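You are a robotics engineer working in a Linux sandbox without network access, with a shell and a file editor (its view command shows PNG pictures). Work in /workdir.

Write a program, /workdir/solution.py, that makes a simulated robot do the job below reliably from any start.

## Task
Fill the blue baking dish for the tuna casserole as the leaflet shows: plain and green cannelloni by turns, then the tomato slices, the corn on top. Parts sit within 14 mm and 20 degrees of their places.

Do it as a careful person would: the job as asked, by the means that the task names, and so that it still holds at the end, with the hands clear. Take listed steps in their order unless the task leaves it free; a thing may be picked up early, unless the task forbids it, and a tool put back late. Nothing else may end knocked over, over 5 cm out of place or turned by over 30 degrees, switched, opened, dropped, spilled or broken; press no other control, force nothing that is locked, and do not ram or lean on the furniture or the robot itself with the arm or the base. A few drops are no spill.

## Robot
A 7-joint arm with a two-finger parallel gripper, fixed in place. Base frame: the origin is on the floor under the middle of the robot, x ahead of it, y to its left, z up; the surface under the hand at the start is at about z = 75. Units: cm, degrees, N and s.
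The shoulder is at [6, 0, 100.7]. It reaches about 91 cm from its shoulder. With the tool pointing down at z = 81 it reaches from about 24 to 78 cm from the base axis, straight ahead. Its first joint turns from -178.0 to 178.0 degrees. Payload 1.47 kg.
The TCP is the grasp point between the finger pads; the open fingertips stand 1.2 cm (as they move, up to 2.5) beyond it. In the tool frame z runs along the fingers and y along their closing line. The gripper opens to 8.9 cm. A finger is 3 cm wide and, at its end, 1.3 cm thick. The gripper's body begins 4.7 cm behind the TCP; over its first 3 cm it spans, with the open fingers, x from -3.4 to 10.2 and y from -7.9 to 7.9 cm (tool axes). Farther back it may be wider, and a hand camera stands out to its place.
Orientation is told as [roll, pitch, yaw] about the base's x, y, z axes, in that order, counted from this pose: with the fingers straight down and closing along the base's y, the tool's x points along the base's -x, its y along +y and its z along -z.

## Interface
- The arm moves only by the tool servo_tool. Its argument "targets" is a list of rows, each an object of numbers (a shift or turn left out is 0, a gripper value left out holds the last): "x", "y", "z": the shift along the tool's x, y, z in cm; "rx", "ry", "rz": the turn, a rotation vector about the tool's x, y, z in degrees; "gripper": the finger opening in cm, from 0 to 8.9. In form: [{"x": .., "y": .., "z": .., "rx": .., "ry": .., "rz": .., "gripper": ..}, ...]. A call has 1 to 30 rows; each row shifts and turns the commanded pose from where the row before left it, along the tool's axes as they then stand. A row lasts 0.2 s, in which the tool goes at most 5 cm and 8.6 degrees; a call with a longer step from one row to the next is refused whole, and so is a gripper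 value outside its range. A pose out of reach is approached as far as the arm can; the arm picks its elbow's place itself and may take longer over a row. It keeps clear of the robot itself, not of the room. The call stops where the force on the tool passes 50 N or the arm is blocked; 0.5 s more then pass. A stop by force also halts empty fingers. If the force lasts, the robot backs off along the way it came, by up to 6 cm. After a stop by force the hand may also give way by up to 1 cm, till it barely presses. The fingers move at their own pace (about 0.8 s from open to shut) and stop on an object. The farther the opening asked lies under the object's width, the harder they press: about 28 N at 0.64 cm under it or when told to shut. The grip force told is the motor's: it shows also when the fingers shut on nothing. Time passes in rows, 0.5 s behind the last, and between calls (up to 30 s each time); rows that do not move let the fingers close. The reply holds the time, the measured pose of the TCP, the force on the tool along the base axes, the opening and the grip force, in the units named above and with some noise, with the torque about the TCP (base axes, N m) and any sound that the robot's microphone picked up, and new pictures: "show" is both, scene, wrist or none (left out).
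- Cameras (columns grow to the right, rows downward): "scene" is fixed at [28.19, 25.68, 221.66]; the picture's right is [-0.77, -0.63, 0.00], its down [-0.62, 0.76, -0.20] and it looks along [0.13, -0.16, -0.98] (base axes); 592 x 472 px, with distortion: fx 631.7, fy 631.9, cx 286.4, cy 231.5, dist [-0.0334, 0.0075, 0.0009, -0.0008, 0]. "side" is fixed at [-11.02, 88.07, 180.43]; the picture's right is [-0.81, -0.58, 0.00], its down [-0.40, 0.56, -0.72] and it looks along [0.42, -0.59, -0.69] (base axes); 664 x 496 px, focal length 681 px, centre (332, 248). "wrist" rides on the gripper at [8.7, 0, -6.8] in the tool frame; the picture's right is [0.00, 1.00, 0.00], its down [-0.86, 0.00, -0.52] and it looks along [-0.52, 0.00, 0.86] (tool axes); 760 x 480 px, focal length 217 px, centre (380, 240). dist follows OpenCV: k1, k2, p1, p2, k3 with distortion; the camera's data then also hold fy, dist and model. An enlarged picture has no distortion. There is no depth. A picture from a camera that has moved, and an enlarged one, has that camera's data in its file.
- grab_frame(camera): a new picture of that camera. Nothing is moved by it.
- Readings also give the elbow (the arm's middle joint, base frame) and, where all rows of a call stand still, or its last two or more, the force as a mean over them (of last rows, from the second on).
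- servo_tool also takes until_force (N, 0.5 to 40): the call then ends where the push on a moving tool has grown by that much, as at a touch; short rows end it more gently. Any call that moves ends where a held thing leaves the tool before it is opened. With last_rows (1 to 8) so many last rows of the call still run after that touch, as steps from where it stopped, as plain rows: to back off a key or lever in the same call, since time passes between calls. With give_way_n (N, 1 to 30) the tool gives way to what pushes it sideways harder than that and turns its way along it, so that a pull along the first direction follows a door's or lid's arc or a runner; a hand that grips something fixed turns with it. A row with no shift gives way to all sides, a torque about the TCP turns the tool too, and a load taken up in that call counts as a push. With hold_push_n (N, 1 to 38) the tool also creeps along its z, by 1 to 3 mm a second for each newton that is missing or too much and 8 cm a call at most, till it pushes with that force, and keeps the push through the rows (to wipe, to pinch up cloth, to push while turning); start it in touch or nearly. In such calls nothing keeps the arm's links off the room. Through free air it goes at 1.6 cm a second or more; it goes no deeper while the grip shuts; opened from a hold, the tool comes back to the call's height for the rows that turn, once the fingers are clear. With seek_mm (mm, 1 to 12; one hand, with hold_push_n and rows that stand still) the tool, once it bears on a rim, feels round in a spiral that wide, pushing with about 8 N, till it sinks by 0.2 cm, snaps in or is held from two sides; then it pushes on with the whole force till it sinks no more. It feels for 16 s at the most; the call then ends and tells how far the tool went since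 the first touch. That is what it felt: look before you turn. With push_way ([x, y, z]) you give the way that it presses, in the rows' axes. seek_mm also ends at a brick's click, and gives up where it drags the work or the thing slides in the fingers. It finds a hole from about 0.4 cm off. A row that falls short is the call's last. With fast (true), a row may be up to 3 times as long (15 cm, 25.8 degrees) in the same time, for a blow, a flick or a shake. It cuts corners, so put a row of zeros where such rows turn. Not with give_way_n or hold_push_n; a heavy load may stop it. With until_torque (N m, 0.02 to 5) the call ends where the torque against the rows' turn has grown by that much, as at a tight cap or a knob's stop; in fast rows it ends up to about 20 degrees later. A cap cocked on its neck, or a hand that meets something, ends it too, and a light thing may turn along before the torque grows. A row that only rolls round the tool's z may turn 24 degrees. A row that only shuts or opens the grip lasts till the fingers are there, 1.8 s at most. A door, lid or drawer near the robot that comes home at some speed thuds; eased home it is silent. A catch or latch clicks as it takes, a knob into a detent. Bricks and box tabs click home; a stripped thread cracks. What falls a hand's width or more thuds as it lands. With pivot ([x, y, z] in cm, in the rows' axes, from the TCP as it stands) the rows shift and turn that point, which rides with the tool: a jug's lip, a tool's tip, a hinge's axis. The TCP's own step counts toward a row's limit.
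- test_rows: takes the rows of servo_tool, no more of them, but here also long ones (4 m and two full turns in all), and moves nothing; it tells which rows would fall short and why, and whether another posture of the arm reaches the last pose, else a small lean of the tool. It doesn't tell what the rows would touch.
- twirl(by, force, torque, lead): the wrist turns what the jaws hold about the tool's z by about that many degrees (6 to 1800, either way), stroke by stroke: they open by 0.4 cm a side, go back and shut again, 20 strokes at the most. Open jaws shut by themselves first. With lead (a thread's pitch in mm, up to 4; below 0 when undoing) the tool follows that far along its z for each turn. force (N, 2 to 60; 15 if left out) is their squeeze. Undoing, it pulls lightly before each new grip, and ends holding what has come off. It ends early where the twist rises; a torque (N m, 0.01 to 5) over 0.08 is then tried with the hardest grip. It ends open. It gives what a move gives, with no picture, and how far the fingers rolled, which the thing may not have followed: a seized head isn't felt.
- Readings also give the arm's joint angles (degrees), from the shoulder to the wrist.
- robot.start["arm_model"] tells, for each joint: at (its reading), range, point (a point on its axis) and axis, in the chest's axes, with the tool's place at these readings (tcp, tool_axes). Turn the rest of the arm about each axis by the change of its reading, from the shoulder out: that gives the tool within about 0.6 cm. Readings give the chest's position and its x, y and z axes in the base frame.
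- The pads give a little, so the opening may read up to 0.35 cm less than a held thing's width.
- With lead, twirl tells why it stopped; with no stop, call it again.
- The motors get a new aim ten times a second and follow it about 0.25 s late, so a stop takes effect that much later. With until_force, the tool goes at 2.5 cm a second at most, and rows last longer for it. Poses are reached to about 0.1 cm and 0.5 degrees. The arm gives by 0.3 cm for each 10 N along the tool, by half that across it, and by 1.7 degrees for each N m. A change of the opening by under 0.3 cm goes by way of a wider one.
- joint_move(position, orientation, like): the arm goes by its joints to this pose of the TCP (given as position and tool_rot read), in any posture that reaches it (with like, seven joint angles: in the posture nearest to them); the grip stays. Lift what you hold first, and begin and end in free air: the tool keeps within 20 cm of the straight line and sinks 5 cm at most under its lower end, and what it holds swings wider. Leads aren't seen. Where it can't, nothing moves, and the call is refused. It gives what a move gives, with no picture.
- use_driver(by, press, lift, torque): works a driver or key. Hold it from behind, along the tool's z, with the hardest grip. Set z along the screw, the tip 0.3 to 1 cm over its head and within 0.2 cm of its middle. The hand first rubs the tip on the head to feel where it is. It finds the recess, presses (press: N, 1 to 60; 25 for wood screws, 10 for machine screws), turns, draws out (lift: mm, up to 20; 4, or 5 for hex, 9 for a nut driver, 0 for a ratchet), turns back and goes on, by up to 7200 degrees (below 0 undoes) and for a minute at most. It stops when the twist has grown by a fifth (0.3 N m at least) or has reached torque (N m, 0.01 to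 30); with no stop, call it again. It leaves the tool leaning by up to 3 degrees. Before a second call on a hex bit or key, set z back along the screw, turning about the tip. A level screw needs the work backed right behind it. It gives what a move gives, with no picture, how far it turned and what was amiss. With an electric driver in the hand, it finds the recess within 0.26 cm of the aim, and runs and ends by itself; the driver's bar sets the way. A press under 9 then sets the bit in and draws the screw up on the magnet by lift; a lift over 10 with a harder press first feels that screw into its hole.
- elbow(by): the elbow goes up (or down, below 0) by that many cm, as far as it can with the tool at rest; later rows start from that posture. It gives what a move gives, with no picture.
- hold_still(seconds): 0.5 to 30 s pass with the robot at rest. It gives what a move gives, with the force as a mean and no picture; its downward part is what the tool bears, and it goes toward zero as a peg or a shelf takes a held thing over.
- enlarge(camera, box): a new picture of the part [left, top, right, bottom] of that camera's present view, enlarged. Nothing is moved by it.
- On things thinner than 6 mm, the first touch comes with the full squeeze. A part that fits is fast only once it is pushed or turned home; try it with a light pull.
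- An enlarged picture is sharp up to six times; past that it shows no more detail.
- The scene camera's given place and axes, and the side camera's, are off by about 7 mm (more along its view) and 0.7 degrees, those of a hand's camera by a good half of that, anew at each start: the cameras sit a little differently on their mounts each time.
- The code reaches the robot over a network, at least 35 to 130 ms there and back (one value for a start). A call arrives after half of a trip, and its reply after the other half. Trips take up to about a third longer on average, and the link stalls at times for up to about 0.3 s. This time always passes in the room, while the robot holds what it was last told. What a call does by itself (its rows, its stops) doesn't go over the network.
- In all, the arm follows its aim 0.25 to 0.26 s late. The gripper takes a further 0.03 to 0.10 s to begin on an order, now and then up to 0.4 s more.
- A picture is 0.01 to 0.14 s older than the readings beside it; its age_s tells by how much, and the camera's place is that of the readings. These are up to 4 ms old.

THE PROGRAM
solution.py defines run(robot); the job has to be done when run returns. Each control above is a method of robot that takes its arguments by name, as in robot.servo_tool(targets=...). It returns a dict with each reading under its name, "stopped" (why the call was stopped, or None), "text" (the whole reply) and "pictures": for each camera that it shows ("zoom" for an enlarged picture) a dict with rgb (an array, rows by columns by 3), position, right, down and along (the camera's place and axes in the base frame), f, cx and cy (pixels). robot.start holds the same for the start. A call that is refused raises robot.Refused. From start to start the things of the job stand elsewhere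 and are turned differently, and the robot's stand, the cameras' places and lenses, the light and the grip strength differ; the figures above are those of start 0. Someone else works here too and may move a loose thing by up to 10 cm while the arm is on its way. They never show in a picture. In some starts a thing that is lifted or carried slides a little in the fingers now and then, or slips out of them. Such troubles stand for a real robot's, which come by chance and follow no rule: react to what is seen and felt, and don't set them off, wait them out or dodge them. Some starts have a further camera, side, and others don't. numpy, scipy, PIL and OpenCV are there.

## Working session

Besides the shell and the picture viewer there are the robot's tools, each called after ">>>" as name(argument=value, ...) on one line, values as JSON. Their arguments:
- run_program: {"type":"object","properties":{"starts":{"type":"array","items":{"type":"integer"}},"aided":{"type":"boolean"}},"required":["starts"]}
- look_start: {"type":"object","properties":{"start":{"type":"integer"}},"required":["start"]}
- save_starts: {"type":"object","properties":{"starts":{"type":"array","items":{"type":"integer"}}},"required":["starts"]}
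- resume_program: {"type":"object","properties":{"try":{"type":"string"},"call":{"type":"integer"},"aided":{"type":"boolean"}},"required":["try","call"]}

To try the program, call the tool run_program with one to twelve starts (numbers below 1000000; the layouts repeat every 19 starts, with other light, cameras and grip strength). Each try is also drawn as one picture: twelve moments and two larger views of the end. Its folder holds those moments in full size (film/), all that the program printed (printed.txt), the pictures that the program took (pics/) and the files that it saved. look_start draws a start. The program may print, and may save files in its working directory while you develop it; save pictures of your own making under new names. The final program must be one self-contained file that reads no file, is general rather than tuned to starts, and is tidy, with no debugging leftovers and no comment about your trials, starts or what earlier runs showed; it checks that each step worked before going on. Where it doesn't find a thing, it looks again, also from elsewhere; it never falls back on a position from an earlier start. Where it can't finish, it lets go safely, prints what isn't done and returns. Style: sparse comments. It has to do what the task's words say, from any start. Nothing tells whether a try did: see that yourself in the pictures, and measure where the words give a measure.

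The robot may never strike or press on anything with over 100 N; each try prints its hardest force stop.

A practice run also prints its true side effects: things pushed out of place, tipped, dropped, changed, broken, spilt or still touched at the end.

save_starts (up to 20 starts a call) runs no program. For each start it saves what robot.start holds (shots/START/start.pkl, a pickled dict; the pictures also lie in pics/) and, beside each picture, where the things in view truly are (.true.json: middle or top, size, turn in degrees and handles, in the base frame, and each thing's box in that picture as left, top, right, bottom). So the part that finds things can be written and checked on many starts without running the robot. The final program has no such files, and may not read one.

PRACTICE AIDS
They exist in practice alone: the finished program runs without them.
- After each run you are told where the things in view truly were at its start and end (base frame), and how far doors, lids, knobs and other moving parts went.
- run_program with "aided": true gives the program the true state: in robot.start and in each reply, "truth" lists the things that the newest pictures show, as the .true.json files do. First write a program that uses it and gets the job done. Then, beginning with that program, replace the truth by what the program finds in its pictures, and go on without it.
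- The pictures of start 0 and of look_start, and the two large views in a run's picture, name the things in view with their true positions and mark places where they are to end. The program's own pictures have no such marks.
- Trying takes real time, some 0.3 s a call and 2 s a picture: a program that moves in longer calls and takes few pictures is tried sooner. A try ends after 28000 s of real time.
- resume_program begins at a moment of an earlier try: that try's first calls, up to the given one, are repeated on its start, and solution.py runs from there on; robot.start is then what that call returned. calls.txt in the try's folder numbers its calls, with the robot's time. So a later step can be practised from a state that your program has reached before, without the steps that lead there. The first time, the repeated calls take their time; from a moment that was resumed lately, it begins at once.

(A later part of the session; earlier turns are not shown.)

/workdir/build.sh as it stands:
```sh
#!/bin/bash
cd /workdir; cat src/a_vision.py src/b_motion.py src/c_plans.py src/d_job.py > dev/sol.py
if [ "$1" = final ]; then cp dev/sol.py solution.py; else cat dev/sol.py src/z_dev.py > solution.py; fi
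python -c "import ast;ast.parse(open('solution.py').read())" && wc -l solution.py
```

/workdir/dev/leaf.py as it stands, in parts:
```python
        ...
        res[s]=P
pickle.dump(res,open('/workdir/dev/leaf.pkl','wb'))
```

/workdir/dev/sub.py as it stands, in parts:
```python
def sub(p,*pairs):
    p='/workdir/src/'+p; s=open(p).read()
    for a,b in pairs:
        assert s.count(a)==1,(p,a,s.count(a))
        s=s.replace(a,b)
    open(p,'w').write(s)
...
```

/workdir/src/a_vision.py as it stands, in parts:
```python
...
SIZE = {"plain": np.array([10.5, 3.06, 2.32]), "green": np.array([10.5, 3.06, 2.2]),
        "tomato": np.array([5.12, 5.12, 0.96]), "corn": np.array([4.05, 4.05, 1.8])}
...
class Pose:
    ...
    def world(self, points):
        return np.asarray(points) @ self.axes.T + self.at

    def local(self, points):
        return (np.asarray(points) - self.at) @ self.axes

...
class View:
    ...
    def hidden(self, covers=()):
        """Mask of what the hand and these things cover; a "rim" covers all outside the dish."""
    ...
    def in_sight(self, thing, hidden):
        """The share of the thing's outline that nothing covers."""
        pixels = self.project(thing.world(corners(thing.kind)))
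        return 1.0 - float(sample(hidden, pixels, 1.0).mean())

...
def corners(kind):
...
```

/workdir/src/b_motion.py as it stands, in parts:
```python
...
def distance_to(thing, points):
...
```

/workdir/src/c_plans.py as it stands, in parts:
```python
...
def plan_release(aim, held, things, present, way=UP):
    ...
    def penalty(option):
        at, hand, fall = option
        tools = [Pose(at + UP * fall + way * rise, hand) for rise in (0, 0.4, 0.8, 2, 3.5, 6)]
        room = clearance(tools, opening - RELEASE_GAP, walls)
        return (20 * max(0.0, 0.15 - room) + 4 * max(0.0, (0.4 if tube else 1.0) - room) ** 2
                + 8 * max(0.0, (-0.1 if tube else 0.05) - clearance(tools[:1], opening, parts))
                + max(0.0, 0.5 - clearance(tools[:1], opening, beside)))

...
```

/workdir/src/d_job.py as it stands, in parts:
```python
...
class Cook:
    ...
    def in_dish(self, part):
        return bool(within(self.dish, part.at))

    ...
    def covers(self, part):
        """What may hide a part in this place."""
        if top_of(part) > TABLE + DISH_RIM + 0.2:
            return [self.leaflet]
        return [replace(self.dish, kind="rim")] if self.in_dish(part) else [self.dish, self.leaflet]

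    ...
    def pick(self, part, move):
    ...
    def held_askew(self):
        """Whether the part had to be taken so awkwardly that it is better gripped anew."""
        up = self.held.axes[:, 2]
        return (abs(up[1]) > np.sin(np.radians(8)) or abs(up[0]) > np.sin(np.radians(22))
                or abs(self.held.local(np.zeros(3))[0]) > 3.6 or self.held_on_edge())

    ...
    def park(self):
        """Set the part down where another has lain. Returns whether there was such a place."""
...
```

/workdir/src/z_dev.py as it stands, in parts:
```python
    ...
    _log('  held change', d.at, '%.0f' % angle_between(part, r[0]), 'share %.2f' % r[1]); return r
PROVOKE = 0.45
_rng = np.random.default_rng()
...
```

```bash
cd /workdir && cat src/d_job.py
```

```text
# ---------------------------------------------------------------- the job

class Setback(Exception):
    """A step didn't work and has to be tried afresh."""


def layers():
    """The leaflet's places in the dish's frame, whose x points right as seen from the front."""
    grid = [(x, y) for y in (2.8, -2.8) for x in (-7.0, 7.0, 0.0)]
    return {"cannelloni": [lying((3.5 * i - 8.75, 0, 1.8), 90, TUBES[i % 2]) for i in range(6)],
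            "tomato slices": [lying((x, y, 3.5), 0, "tomato") for x, y in grid],
            "corn": [lying((x, y, 4.9), 0, "corn") for x, y in grid]}


def sits_at(part, place, tolerance):
    twist = abs(wrap(part.yaw - place.yaw, 180)) if part.kind in TUBES else 0.0
    return (part.kind == place.kind and flat_distance(part.at, place.at) < tolerance
            and abs(part.at[2] - place.at[2]) < 0.8 * tolerance
            and np.hypot(twist, part.tilt) < 14 * tolerance)


def settled(part, level, view):
    """One picture tells height poorly, so a part that seems near this level is taken to be at it."""
    error = part.at[2] - level
    if part.kind in TUBES and error < -0.6:
        # A tube that rests on its shoulder is narrower, and so seems farther off.
        return slid_to(part, level + 0.3, view).moved((0, 0, 0, 42, 0, 0))
    return slid_to(part, level, view) if error < 0.4 * SIZE[part.kind][2] + 0.1 else part


class Cook:
    def __init__(self, robot):
        self.arm = Arm(robot)
        self.mount, self.wood = np.zeros(6), None
        self.dish = self.leaflet = None
        self.parts = []
        self.wanted = list(SIZE)
        self.places = []
        self.held = self.taken_from = None
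        self.cleared = []
        self.failed_grasps = []
        self.corrections = Counter()

    # Moving and looking

    def things(self, but=None):
        return [thing for thing in (self.dish, self.leaflet, *self.parts) if thing and thing is not but]

    def in_dish(self, part):
        return bool(within(self.dish, part.at))

    def check(self, arrived=True):
        if self.held and self.arm.opening < gripped_width(self.held.kind) - 1.25:
            lost, self.held = self.arm.tool.carrying(self.held), None
            self.arm.grip(gripped_width(lost.kind))
            z = TABLE + 1.5 + (self.places[0].at[2] if self.in_dish(lost) else 0.0)
            self.parts.append(lying(at_height(lost.at, z), lost.yaw, lost.kind))
            raise Setback(f"the {lost.kind} part slipped out")
        if not arrived:
            raise Setback(self.arm.reply["stopped"])

    def travel(self, goal, opening=None, **options):
        widest = max(self.arm.opening, opening or 0.0)
        self.check(self.arm.follow(route(self.arm.tool, goal, widest, self.things(), self.held), opening))
        self.check(self.arm.go(goal, **options))
        if np.linalg.norm(self.arm.tool.at - goal.at) > 1.0 or angle_between(self.arm.tool, goal) > 4:
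            raise Setback("the arm fell short")

    def look(self, goal, opening=None):
        self.travel(goal, opening, show="wrist")
        view = View(self.arm.reply["pictures"]["wrist"], self.arm.tool, self.arm.opening, self.mount, self.wood)
        self.wood = view.wood
        return view

    def look_out(self, around, radius=47.0, lean=25.0):
        return self.look(stance(radius, around, SURVEY_HEIGHT, 0.0, *heading(around)[:2] * lean))

    def rise(self, height):
        """Draw back along the fingers till the TCP is at this height."""
        tool = self.arm.tool
        if tool.at[2] < height:
            back = min(10.0, (height - tool.at[2]) / abs(tool.axes[2, 2]))
            self.check(self.arm.go(tool.moved(UP * -back), stride=2.5))

    # Finding things

    def get_ready(self):
        tool = self.arm.tool
        self.arm.follow([Pose(tool.at + UP * rise, tool.axes)
                         for rise in np.arange(1.0, SURVEY_HEIGHT + 4 - tool.at[2], 2.0)] or [tool])
        self.arm.unwind(stance(45.0, 20.0, SURVEY_HEIGHT + 3, 0.0, *heading(20.0)[:2] * 25))
        self.dish = self.search_dish(20.0)
        views = [self.look_out(azimuth(self.dish.at) + side) for side in (35, 0, -35)]
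        self.leaflet = find_leaflet(views, self.dish)[0]
        self.calibrate_camera()
        for view in views:
            view.remount(self.mount)
        self.leaflet = find_leaflet(views, self.dish)[0]
        if self.dish.axes[:, 0] @ self.leaflet.axes[:, 0] < 0:
            self.dish = lying(self.dish.at, self.dish.yaw + 180, "dish")
        for view in views:
            self.take_stock(view, self.dish.at, 65.0, forget=False)

    def search_dish(self, around):
        for side, radius in ((0, 47), (40, 47), (-40, 47), (0, 36), (70, 42), (-70, 42)):
            dish = find_dish(self.look_out(around + side, radius), SHOULDER, 85.0, self.load())
            if dish:
                return dish
        raise Setback("the dish can't be found")

    def calibrate_camera(self):
        for _ in range(4):
            around, views = azimuth(self.dish.at), []
            for twist, z in ((-75, 92.0), (0, 97.0), (75, 92.0)):
                at = at_height(self.dish.at - 3 * heading(around + twist), z)
                views.append(self.look(Pose(at, tool_axes(around + twist))))
            dish = find_dish(views[1], self.dish.at, 28.0)
            if dish:
                mount, dish, share = calibrate(dish, views, self.mount)
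                if share > 0.82:
                    self.mount, self.dish = mount, dish
                    return
            self.dish = self.search_dish(around)
        raise Setback("the camera can't be set up on the dish")

    def load(self):
        return [self.arm.tool.carrying(self.held)] if self.held else []

    def track_dish(self, view):
        """Find the dish anew; its contents go with it. Returns how far it has moved."""
        old = self.dish
        dish = find_dish(view, old.at, 28.0, [self.leaflet, *self.load()], [old])
        found_nearby = dish is not None
        dish = dish or self.search_dish(azimuth(old.at))
        dish = lying(dish.at, old.yaw + wrap(dish.yaw - old.yaw, 180), "dish")
        self.parts = [dish.carrying(old.relative(part)) if self.in_dish(part) else part for part in self.parts]
        self.dish = dish
        return flat_distance(dish.at, old.at) + abs(wrap(dish.yaw - old.yaw)) / 6 if found_nearby else np.inf

    def covers(self, part):
        """What may hide a part in this place."""
        if top_of(part) > TABLE + DISH_RIM + 0.2:
            return [self.leaflet]
        return [replace(self.dish, kind="rim")] if self.in_dish(part) else [self.dish, self.leaflet]

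    def parts_on_table(self, view, middle, radius):
        return [part for kind in self.wanted
                for part in find_parts(view, kind, middle, radius, TABLE + 0.5, [self.dish, self.leaflet])
                if not self.in_dish(part) and flat_distance(part.at, SHOULDER) < 92]

    def parts_in_dish(self, view):
        """Parts of the present layer's kinds in the dish or on its rim."""
        found, level = [], TABLE + self.places[0].at[2]
        for kind in sorted(self.kinds()):
            high = [part for part in find_parts(view, kind, self.dish.at, 19.0, TABLE + DISH_RIM - 1, [self.leaflet])
                    if top_of(part) > TABLE + DISH_RIM + 0.2 and distance_to(self.dish, part.at) < 7]
            low = find_parts(view, kind, self.dish.at, 17.0, level - SIZE[kind][2] / 2, [replace(self.dish, kind="rim")])
            found += high + [settled(part, level, view) for part in low
                             if self.in_dish(part) and not any(coincide(part, other, 1.5) for other in high)]
        return found

    def take_stock(self, view, middle, radius, inside=False, forget=True):
        """Bring the list of parts up to date, in the dish or outside it; returns those seen."""
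        found = self.parts_in_dish(view) if inside else self.parts_on_table(view, middle, radius)

        def outdated(old):
            if any(coincide(part, old, 2.0 if inside else 2.5) for part in found):
                return True
            return (forget and old.kind in (self.kinds() if inside else self.wanted)
                    and self.in_dish(old) == inside and flat_distance(old.at, middle) < radius - 5
                    and (inside or top_of(old) < TABLE + DISH_RIM)
                    and view.in_sight(old, view.hidden(self.covers(old))) > 0.85)

        self.parts = [part for part in self.parts if not outdated(part)] + found
        return found

    def kinds(self):
        return {place.kind for place in self.places}

    def layer(self):
        return [part for part in self.parts if part.kind in self.kinds() and self.in_dish(part)]

    def look_into_dish(self, along=0.0, height=89.5):
        for _ in range(4):
            options = []
            for facing in (self.dish.yaw + 90, self.dish.yaw - 90):
                at = at_height(self.dish.world((along, 0, 0)) - 4.5 * heading(facing), height)
                tool = Pose(at, tool_axes(facing))
                twist = posture(tool)[3]
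                options.append((2 * abs(twist) + abs(twist - posture(self.arm.tool)[3]), tool))
            view = self.look(min(options, key=lambda option: option[0])[1])
            if self.track_dish(view) < 2.5:
                return view
        raise Setback("the dish doesn't stay in sight")

    def inspect(self):
        """See what lies in the present layer, from several sides where something is missing."""
        count = len(self.layer())
        for along, height in ((0.0, 89.5), (6.0, 92.0), (-6.0, 92.0)):
            view = self.look_into_dish(along, height)
            self.take_stock(view, self.dish.at, 17.0, inside=True, forget=along == 0)
            if len(self.layer()) >= count:
                return

    def choose(self, kind):
        """The loose part of this kind that is easiest to take; looks round if none is known."""
        around = azimuth(self.dish.at)
        lookouts = [(0, 47, 25), (-35, 47, 25), (35, 47, 25), (-25, 33, 0), (25, 33, 0),
                    (-25, 62, 20), (25, 62, 20), (-60, 45, 10), (60, 45, 10), None]
        for lookout in lookouts:
            loose = [part for part in self.parts if part.kind == kind and not self.in_dish(part)]
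            if loose:
                return cheapest([(0.05 * flat_distance(part.at, self.dish.at), part) for part in loose],
                                lambda part: min(50.0, self.best_grasp(part)[0]))[1]
            if lookout:
                self.take_stock(self.look_out(around + lookout[0], *lookout[1:]), self.dish.at, 65.0)
        raise Setback(f"no {kind} part is found within reach")

    # Picking and placing

    def sight(self, part, view):
        """The part, or its nearest like, as this close view shows it."""
        inside = self.in_dish(part)
        seen = [other for other in self.take_stock(view, part.at, 17.0, inside) if other.kind == part.kind]
        nearest = min(seen, key=lambda other: flat_distance(other.at, part.at), default=None)
        if nearest and flat_distance(nearest.at, part.at) < 2.5:
            return nearest
        self.parts = self.parts_but(part)
        fitted, share = fit_part(part, [view], self.covers(part))
        if share > 0.6:
            self.parts.append(fitted)
            return fitted
        if nearest and not inside:
            return nearest
        raise Setback(f"the {part.kind} part isn't where it was")

    def parts_but(self, part):
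        return [other for other in self.parts if other is not part]

    def best_grasp(self, part, views=()):
        return plan_grasp(part, self.things(part), views, self.arm.tool, self.failed_grasps)

    def plan_move(self, part, place, views):
        """Grasp the part if there is room; else push it home, or to where there is room."""
        cost, move = self.best_grasp(part, views)
        scene, target = (self.things(part), self.arm.tool, self.failed_grasps), self.dish.carrying(place)
        push = None
        if cost > 4 and sits_at(replace(part, at=at_height(target.at, part.at[2])), target, 1.2):
            shift = at_height(target.at - part.at, 0.0)
            push = plan_push(part, shift, *scene)[1] if np.linalg.norm(shift) < 3.0 else None
        if cost > 10 and not push:
            push = plan_freeing(part, *scene)
        if not (push or move):
            self.parts = self.parts_but(part)
            raise Setback(f"there's no room to grasp the {part.kind} part")
        return push or move

    def approach(self, part, place):
        """Close in on the part till two views agree on it. Returns it and the move."""
        views = []
        for _ in range(6):
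            move = self.plan_move(part, place, views)
            if len(views) == 2:
                return part, move
            self.failed_grasps.append(move.tool)
            view = self.look(move.tool.moved(UP * (-4.5 if views else -10.0)), move.opening)
            self.failed_grasps.pop()
            seen = self.sight(part, view)
            views = [*views, view] if flat_distance(seen.at, part.at) < 1.2 else [view]
            part = seen
            if len(views) == 2:
                both, share = fit_part(part, views, self.covers(part))
                if share > 0.5:
                    part.at, part.axes = both.at, both.axes
        raise Setback(f"the {part.kind} part doesn't keep still")

    def push(self, part, move):
        self.failed_grasps.append(move.tool)
        self.travel(move.tool.moved(UP * -3.5), move.opening)
        # Fingers that can't get low behind the part have to bear on it.
        bearing_on = move.tool.world(fingertips(0.0))[:, 2].min() > top_of(part) - 0.6
        if self.arm.feel(move.tool.moved(UP * 0.5 * bearing_on)) > 1.3:
            raise Setback(f"the fingers are held up behind the {part.kind} part")
        end = Pose(self.arm.tool.at + move.shift - UP * 0.15 * bearing_on, move.tool.axes)
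        self.arm.go(end, stride=0.25, until_force=10.0)
        part.at = part.at + move.shift
        self.lift_off()

    def pick(self, part, move):
        tool, opening, width = move.tool, move.opening, gripped_width(part.kind)
        self.failed_grasps.append(tool)
        self.travel(tool.moved(UP * -3.5), opening)
        # The fingertips swing forward as they close. For thin parts the table is felt for first.
        swing = tip_reach(width) - tip_reach(opening)
        beyond = 0.0 if part.kind in TUBES else swing + 0.65
        short = self.arm.feel(tool.moved(UP * beyond))
        if short > (0.6 if part.kind in TUBES else 1.0):
            raise Setback(f"a finger is held up beside the {part.kind} part")
        if beyond or self.arm.reply["stopped"]:
            back = max(swing + 0.15, beyond - short - 0.15 if part.tilt >= 4 else 0.0)
            self.arm.go(self.arm.tool.moved(UP * -back))
        self.arm.grip(width - 1.5)
        if not width - 1.1 < self.arm.opening < width + 0.3:
            self.arm.grip(opening)
            raise Setback(f"the fingers missed the {part.kind} part")
        self.parts = self.parts_but(part)
        self.held, self.taken_from = as_gripped(self.arm.tool, part), self.arm.tool
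        self.check(self.arm.go(plan_lift(self.arm.tool, self.held, self.things()), stride=1.0))
        if self.arm.reply["ft_force"][2] < -6.0:
            self.arm.go(self.taken_from, stride=1.0)
            self.let_go()
            raise Setback(f"the {part.kind} part is caught")
        self.rise(CARRY_HEIGHT + 2.0)
        self.failed_grasps.pop()
        if part.tilt < 4 and tool.tilt < 4 and not self.in_dish(part):
            self.cleared.append(lying(part.at, part.yaw, part.kind))

    def held_askew(self):
        """Whether the part had to be taken so awkwardly that it is better gripped anew."""
        up = self.held.axes[:, 2]
        return (abs(up[1]) > np.sin(np.radians(8)) or abs(up[0]) > np.sin(np.radians(22))
                or abs(self.held.local(np.zeros(3))[0]) > 3.6 or self.held_on_edge())

    def held_on_edge(self):
        return self.held.kind in TUBES and self.arm.opening < 2.85

    def park(self):
        """Set the part down where another has lain. Returns whether there was such a place."""
        options = []
        for spot in self.cleared:
            roomy = spot.kind in TUBES or self.held.kind not in TUBES
            if roomy and all(distance_to(thing, spot.at) > 3.0 for thing in self.things()):
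                lift = (SIZE[self.held.kind][2] - SIZE[spot.kind][2]) / 2
                # A tube held on edge is set down rolled over, to fall flat.
                change = (0, 0, lift + 0.5, 30, 0, 0) if self.held_on_edge() else (0, 0, lift)
                aim = replace(spot.moved(np.array(change)), kind=self.held.kind)
                cost, release = plan_release(aim, self.held, self.things(), self.arm.tool)
                if release and reach_margin(Pose(aim.at, tool_axes(azimuth(aim.at)))) > 4:
                    options.append((cost + 0.03 * flat_distance(aim.at, self.arm.tool.at), aim, release[0]))
        if not options:
            return False
        _, aim, tool = min(options, key=lambda option: option[0])
        self.travel(Pose(tool.at + UP * 6, tool.axes))
        short = self.arm.feel(Pose(tool.at - UP * 0.6, tool.axes))
        self.check()
        if short > 1.8:
            self.cleared = [spot for spot in self.cleared if flat_distance(spot.at, aim.at) > 1]
            self.lift_off()
            return self.park()
        self.let_go()
        self.rise(CARRY_HEIGHT + 2.0)
        return True

    def aim_for(self, place, attempt):
        """Where to let go: a little off the walls, tubes clear of each other, corn on its slice."""
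        x, y, z = place.at
        others = [self.dish.relative(part) for part in self.parts if self.in_dish(part)]
        if place.kind in TUBES:
            # The tubes lie closer than drawn, which leaves room for a finger beside the last.
            tubes = [part.at[0] for part in others if part.kind in TUBES and part.at[2] < z + 1.0]
            least = max((other + 3.2 for other in tubes if x - 5 < other < x - 1.5), default=-np.inf)
            most = min((other - 3.2 for other in tubes if x + 1.5 < other < x + 5), default=np.inf)
            wanted = 8.25 if x > 8 else 0.937 * x - 0.1
            wanted = np.clip(wanted, least, most) if least < most else (least + most) / 2
            x = np.clip(wanted, max(x - 0.9, -8.35), min(x + 0.9, 8.35))
        else:
            below = [part.at for part in others if part.kind == "tomato" and flat_distance(part.at, place.at) < 1.5]
            x, y = (place.at[:2] + below[0][:2]) / 2 if below else (0.975 * x, 1.03 * y)
        return self.dish.carrying(replace(place, at=np.array([x * (1 - 0.025 * attempt), y, z])))

    def hover(self, place, attempt):
        """Carry the part over its place and see how it hangs. Returns the release and the way out."""
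        looked = False
        for _ in range(6):
            aim = self.aim_for(place, attempt)
            way = UP - 0.012 * place.at[0] * self.dish.axes[:, 0]
            release = plan_release(aim, self.held, self.things(), self.arm.tool, way)[1]
            if release is None:
                raise Setback("the place is out of reach")
            tool, fall = release
            above = Pose(tool.at + way * (CARRY_HEIGHT - aim.at[2] - fall), tool.axes)
            if looked and flat_distance(above.at, self.arm.tool.at) < 2.0 and angle_between(above, self.arm.tool) < 25:
                self.travel(above)
                return tool, fall, way
            view = self.look(above)
            held, share = fit_held(self.load()[0], view)
            if share > 0.4:
                self.held = view.tool.relative(held)
            looked = self.track_dish(view) < 2.5
        raise Setback("the hand can't be lined up with the place")

    def put(self, place):
        for attempt in range(3):
            tool, fall, way = self.hover(place, attempt)
            beyond = 0.0 if fall else 0.5
            short = self.arm.feel(Pose(tool.at - way * beyond, tool.axes)) - beyond
            self.check()
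            if short < (0.7 if attempt < 2 else 1.6):
                self.let_go(fall)
                self.lift_off(way)
                return
            self.lift_off(way)
        raise Setback("something is in the way in the dish")

    def let_go(self, fall=0.0):
        part, self.held = self.load()[0], None
        self.parts.append(replace(part, at=part.at - UP * fall))
        self.arm.grip(self.arm.opening + RELEASE_GAP)

    def lift_off(self, way=UP):
        tool = self.arm.tool
        self.check(self.arm.go(Pose(tool.at + way * (CARRY_HEIGHT + 2.5 - tool.at[2]), tool.axes), stride=2.0))

    def put_back(self):
        if not self.park():
            self.travel(self.taken_from.moved(UP * -8.0))
            self.arm.feel(self.taken_from.moved(UP * 0.3))
            self.check()
            self.let_go()
            self.rise(CARRY_HEIGHT + 2.0)

    # The layers

    def review(self):
        """Look into the dish. Returns the places still to fill and the parts that sit at none."""
        self.inspect()
        strays, unfilled = self.layer(), []
        for place in self.places:
            tolerance = min(1.15 + 0.1 * self.corrections[place], 1.35)
            right = [part for part in strays if sits_at(part, self.dish.carrying(place), tolerance)]
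            if right:
                strays.remove(right[0])
            else:
                unfilled.append(place)
        return unfilled, [part for part in strays if any(place.kind == part.kind for place in unfilled)]

    def improve(self, unfilled, strays):
        """Move one part: a stray in the dish if there is one, else the next in the leaflet's order."""
        if strays:
            part = max(strays, key=lambda stray: stray.at[2])
            place = min((place for place in unfilled if place.kind == part.kind),
                        key=lambda place: flat_distance(self.dish.world(place.at), part.at))
            self.corrections[place] += 1
        else:
            place = unfilled[0]
            part = self.choose(place.kind)
        part, move = self.approach(part, place)
        if move.shift is not None:
            self.push(part, move)
            return
        self.pick(part, move)
        if not (self.held_askew() and self.park()):
            self.put(place)

    def fill(self, places):
        """Lay one layer. Returns the places that are left unfilled."""
        self.places, self.failed_grasps = places, []
        unfilled = places
        for _ in range(4 * len(places) + 6):
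            try:
                self.rise(CARRY_HEIGHT)
                if self.held:
                    self.put_back()
                unfilled, strays = self.review()
                if not unfilled:
                    break
                self.improve(unfilled, strays)
            except Setback as setback:
                print(f"Trying again: {setback}.")
        self.wanted = [kind for kind in self.wanted if kind not in self.kinds()]
        return unfilled

    def withdraw(self):
        if self.held:
            self.put_back()
        self.rise(CARRY_HEIGHT + 2.0)
        self.travel(stance(36.0, azimuth(self.arm.tool.at), 103.0))


def run(robot):
    cook, left = Cook(robot), layers()
    try:
        cook.get_ready()
        for name, places in layers().items():
            left[name] = cook.fill(places)
            if left[name]:
                break
    except (Setback, robot.Refused) as trouble:
        print(f"Giving up: {trouble}.")
    try:
        cook.withdraw()
    except (Setback, robot.Refused) as trouble:
        print(f"The hand couldn't withdraw fully: {trouble}.")
    missing = [f"{name} ({len(places)} places)" for name, places in left.items() if places]
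    print("Not done: " + ", ".join(missing) + "." if missing else "The dish is filled.")
```

```bash
cd /workdir && ls runs runs/* | head -60; cat dev/lg.sh dev/sub.py; cat dev/tubes.py
```

```text
runs:
002_start1
003_start5
004_start2
005_start14
006_start14
007_start19
007_start20
007_start21
007_start22
007_start23
007_start24
007_start26
007_start28
007_start32
007_start34
007_start36
007_start37
008_start14
009_start38
009_start40
009_start41
009_start46
009_start47
009_start48
009_start51
009_start53
010_start58
010_start59
010_start62
010_start65
010_start67
010_start68
011_start58
012_start61
012_start63
012_start64

runs/002_start1:
pics

runs/003_start5:
calls.txt
film.png
printed.txt
solution.py

runs/004_start2:
calls.txt
film.png
printed.txt
solution.py

runs/005_start14:
calls.txt
film.png
printed.txt
solution.py

runs/006_start14:
#!/bin/bash
# lg.sh run [from to] : compact log
f=$(ls -d /workdir/runs/*$1 | tail -1)/log.txt
awk -v a=${2:-0} -v b=${3:-99999} '{n=substr($2,2)+0} n>=a && n<=b' $f | sed -E 's/ +/ /g; s/\[ /[/g; s/ \]/]/g; s/; the commanded pose[a-z ,]*//; s/ J \[.*//; s/stopped in row/row/; s/Trying again: //' | cut -c1-${W:-170}
def sub(p,*pairs):
    p='/workdir/src/'+p; s=open(p).read()
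    for a,b in pairs:
        assert s.count(a)==1,(p,a,s.count(a))
        s=s.replace(a,b)
    open(p,'w').write(s)
def between(p,a,b,new):
    p='/workdir/src/'+p; s=open(p).read(); i=s.index(a); j=s.index(b,i) if b else len(s)
    open(p,'w').write(s[:i]+new+s[j:])
import re,glob,sys,numpy as np
for f in sorted(glob.glob(f'/workdir/runs/{sys.argv[1]}*/log.txt')):
    out=[];put=None;prev=[]
    for l in open(f):
        m=re.search(r'PUT \[\s*(\S+)\s+0\.\s*\] at \[\s*(\S+).*tilt (\d+) fall (\S+)',l)
        if m: put=[float(x) for x in m.groups()]; touch=''
        if put and 'feel' in l: touch='T' if 'touch' in l else ''
        if 'SEE' in l and put:
            e=[float(x) for x in re.findall(r' [pg](-?\d+\.\d)',l)]; i=round((put[0]+8.75)/3.5)
            if len(e)==i+1:
                out.append('%+.1f(t%d f%.1f%s n%+.1f)'%(put[0]+e[i]-put[1],put[2],put[3],touch,e[i-1]-prev[i-1] if i and len(prev)>=i else 0))
            prev=e; put=None
    print(f.split('/')[-2][4:],*out,'|',*prev)
```

View /workdir/start0/pics/000_scene.png

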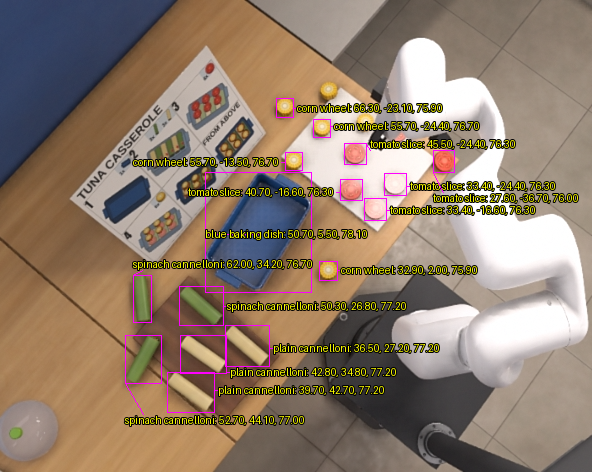

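```bash
cd /workdir && cp -r src src_v2 && cat > /tmp/e.py <<'EOF'
import sys; sys.path.insert(0,'/workdir/dev')
from sub import *
sub('d_job.py',
 ("""            wanted = 8.25 if x > 8 else 0.937 * x - 0.1
            wanted = np.clip(wanted, least, most) if least < most else (least + most) / 2
""","""            wanted = np.clip(0.949 * x, least, most) if least < most else (least + most) / 2
"""),
 ("""                    and view.in_sight(old, view.hidden(self.covers(old))) > 0.85)
""","""                    and view.in_sight(old, view.hidden(self.covers(old) + lying_on(old, found))) > 0.85)
"""),
 ("""class Cook:
""","""def lying_on(part, others):
    return [other for other in others
            if other.at[2] > part.at[2] + 0.3 * SIZE[part.kind][2]
            and distance_to(part, other.world(corners(other.kind))).min() < 1.0]


class Cook:
"""),
 ("""        self.pick(part, move)
        if not (self.held_askew() and self.park()):
""","""        # A part that lay on others is set aside till these have been looked at.
        piled = self.in_dish(part) and self.dish.local(part.at)[2] > place.at[2] + 0.6
        self.pick(part, move)
        if not ((piled or self.held_askew()) and self.park()):
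"""),
)
sub('c_plans.py', ("(-0.1 if tube else 0.05)", "(0.15 if tube else 0.05)"))
sub('z_dev.py', ("PROVOKE = 0.45","PROVOKE = 0.0"))
EOF
python /tmp/e.py && ./build.sh && dev/lg.sh start63 | head -70
```

```text
1601 solution.py
 29 #17 READY mount [-0.68 -0.34 -0.09 -0.49 -0.08 -0.03] dish [34.04 40.66] -45 leaflet [44.54 57.66] -45 {'plain': 4, 'green': 3, 'tomato': 6, 'corn': 6}
 52 #19 SEE
 63 #23 PICK plain [-19.93 -10.42 2.17] err [0.04 -0.18 0.03] yaw -0 tilt 1/0 post [48. -28. 0. 0.] 4.9
 69 #26 feel short 0.01 off [-0.01 0.01] F [0.2, -0.1, 0.1] 
 70 #27 grip 1.60 -> 3.10 27.5 F [0.3, -0.2, -0.2]
 75 #30 PROVOKED at [-14.14 -4.75 9.25] plain
 76 #31 grip 3.10 -> 3.11 0.1 F [-0.4, 0.0, 0.1]
 76 #31 >> the plain part slipped out.
 78 #33 SEE
 89 #37 PICK plain [-28.44 -11.14 2.24] err [0.08 -0.18 -0.05] yaw 0 tilt 1/0 post [53. -42. 0. 0.] 4.9
 96 #40 feel short 0.03 off [-0.07 -0.12] F [0.4, -0.6, 0.0] 
 97 #41 grip 1.60 -> 3.08 27.6 F [-0.1, -0.4, 0.5]
 102 #45 held change [-0.11 -0.17 -0.11] 0 share 0.95
 102 #45 over: dish [0.08 -0.25 0.02] yaw -0 tilt 0/0 | held [0.23 -0.15 -0.11] yaw -0 tilt 4/4
 104 #47 PUT [-8.75 0.] at [-8.3 0. 2.] tilt 4 fall 0.2 held [0.16 -0.17 2.13] post [51. -20. -2. 3.]
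 110 #48 feel short -0.01 off [-0.12 -0.01] F [-0.1, 0.7, 0.2] touch
 111 #49 grip 3.53 -> 3.51 0.0 F [-0.7, 0.2, -0.4]
 114 #52 SEE p0.3,-0.3,-0.0/0(0.4)
 122 #56 PICK green [-20.37 6.18 2.16] err [0.05 -0.17 0.04] yaw -0 tilt 1/0 post [62. -35. 0. 0.] 4.9
 128 #59 feel short 0.15 off [0.13 -0.02] F [-0.3, 0.0, -0.3] 
 129 #60 grip 1.60 -> 3.08 27.2 F [0.7, -0.6, -0.6]
 135 #64 held change [-0.08 -0.15 0.04] 1 share 0.95
 135 #64 over: dish [0.12 -0.21 0.] yaw -0 tilt 0/0 | held [0.07 -0.17 -0.01] yaw -0 tilt 1/0
 137 #66 PUT [-5.25 0.] at [-5.02 -0. 3.2] tilt 0 fall 1.4 held [-0.06 -0.15 2.08] post [51. -16. 1. 1.]
 142 #67 feel short 0.05 off [0.02 -0.02] F [0.4, 0.1, 1.1] touch
 143 #68 grip 3.53 -> 3.50 0.1 F [-0.7, 0.0, 0.2]
 146 #71 SEE p0.1,-0.3,-0.0/1(0.2) g0.2,-0.1,-0.0/1(0.2)
 161 #75 PICK plain [-40.38 -12.75 1.63] err [0.13 -0.12 0.16] yaw -1 tilt 7/11 post [61. -24. -2. -6.] 4.9
 167 #78 feel short -0.14 off [-0.04 -0.09] F [0.2, -0.4, -1.1] 
 168 #79 grip 1.60 -> 3.16 28.5 F [-0.2, -0.4, -0.1]
 175 #83 held change [0.01 -0.1 -0.02] 0 share 0.82
 175 #83 over: dish [0.16 -0.2 -0.] yaw -0 tilt 0/0 | held [0.16 -0.12 0.12] yaw 1 tilt 0/11
 177 #85 PUT [-1.75 0.] at [-1.74 0. 3.6] tilt 0 fall 1.8 held [0.03 -0.1 1.85] post [50. -13. -0. -0.]
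 182 #86 feel short -0.10 off [-0.04 0.03] F [0.7, -0.1, -0.5] 
 184 #87 grip 3.61 -> 3.60 0.0 F [0.1, -0.5, 0.2]
 187 #90 SEE p0.1,-0.3,-0.0/0(0.2) g-0.0,-0.0,-0.0/1(0.1) p0.1,0.0,-0.0/0(0.1)
 196 #94 PICK green [-30.47 6.1 2.15] err [0.07 -0.17 0.05] yaw -0 tilt 1/0 post [68. -36. 0. 0.] 4.9
 201 #97 feel short 0.08 off [0.12 -0.15] F [0.6, -0.3, 1.1] 
 203 #98 grip 1.60 -> 3.08 27.6 F [-0.4, -0.1, 0.0]
 208 #102 held change [-0.07 -0.16 0.03] 1 share 0.95
 208 #102 over: dish [0.11 -0.15 -0.] yaw 0 tilt 0/0 | held [0.09 -0.16 0.01] yaw -0 tilt 1/0
 210 #104 PUT [1.75 0.] at [1.59 -0. 3.4] tilt 0 fall 1.6 held [-0.05 -0.16 2.01] post [49. -8. 1. 1.]
 215 #105 feel short 0.06 off [-0.06 -0.13] F [-0.3, -0.2, 0.4] 
 217 #106 grip 3.53 -> 3.50 0.0 F [-0.6, 0.0, -0.7]
 220 #109 SEE p0.1,-0.3,-0.0/1(0.2) g-0.0,-0.0,-0.0/0(0.1) p-0.0,0.0,-0.0/1(0.1) g-0.3,-0.1,-0.0/3(0.3)
 250 #113 PICK plain [-14.91 -4.39 0.96] err [-0.01 -0.16 0.25] yaw -0 tilt 1/0 post [44. -17. 21. 22.] 4.2
 264 #116 feel short 0.29 off [0.02 0.07] F [0.3, 0.7, -0.2] touch
 266 #118 grip 1.60 -> 3.07 27.4 F [-0.5, -0.1, 0.0]
 275 #123 feel short 0.41 off [0.19 0.12] F [-0.2, 0.1, -0.3] touch
 276 #124 grip 3.52 -> 3.58 0.0 F [-0.9, 0.4, -0.4]
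 278 #125 PARK True
 281 #127 SEE p0.0,-0.3,-0.0/0(0.2) g-0.0,-0.0,-0.0/0(0.1) p-0.1,0.0,-0.0/1(0.1) g-0.3,-0.1,-0.0/4(0.3)
 291 #131 PICK plain [-20.34 -10.5 2.24] err [0.18 -0.1 -0.04] yaw -0 tilt 1/0 post [48. -26. 0. 0.] 4.9
 296 #134 feel short 0.14 off [-0.09 0.09] F [-0.1, 1.0, 0.6] 
 297 #135 grip 1.60 -> 3.10 27.5 F [-0.9, 0.0, -0.3]
 302 #138 PROVOKED at [-13.9 -5.95 9.62] plain
 303 #139 grip 3.10 -> 3.11 0.0 F [0.4, -0.4, -0.4]
 303 #139 >> the plain part slipped out.
 305 #141 SEE p0.0,-0.3,-0.0/0(0.2) g-0.0,-0.0,-0.0/0(0.1) p-0.1,0.0,-0.0/1(0.1) g-0.3,-0.1,-0.0/4(0.3)
 324 #145 PICK plain [-15.05 -5.98 1.31] err [0.08 -0.09 -0.09] yaw -0 tilt 2/17 post [53. 7. 13. -33.] 4.2
 335 #148 feel short 1.68 off [-0.02 -0.11] F [-0.5, 0.5, -0.1] touch
 335 #148 >> a finger is held up beside the plain part.
 340 #151 SEE p0.0,-0.3,-0.0/0(0.2) g-0.0,-0.1,-0.0/0(0.1) p-0.0,0.0,-0.0/1(0.1) g-0.3,-0.2,-0.0/4(0.3)
 368 #155 PICK plain [-14.94 -5.97 1.24] err [-0.01 -0.08 0.06] yaw -0 tilt 0/17 post [43. 1. 14. 27.] 4.9
 378 #158 feel short 0.09 off [0.03 0.06] F [-0.3, -0.1, 0.0] 
 379 #159 grip 1.60 -> 3.12 28.3 F [-0.3, 0.1, 0.2]
 390 #164 feel short 0.72 off [0.43 0.03] F [0.2, 0.5, -0.2] touch
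 392 #165 grip 3.57 -> 3.58 0.0 F [0.0, 0.1, -0.3]
 393 #166 PARK True
 396 #168 SEE p0.0,-0.2,-0.0/1(0.2) g-0.1,-0.0,-0.0/0(0.1) p-0.1,0.1,-0.0/0(0.1) g-0.4,-0.1,-0.0/2(0.3)
```

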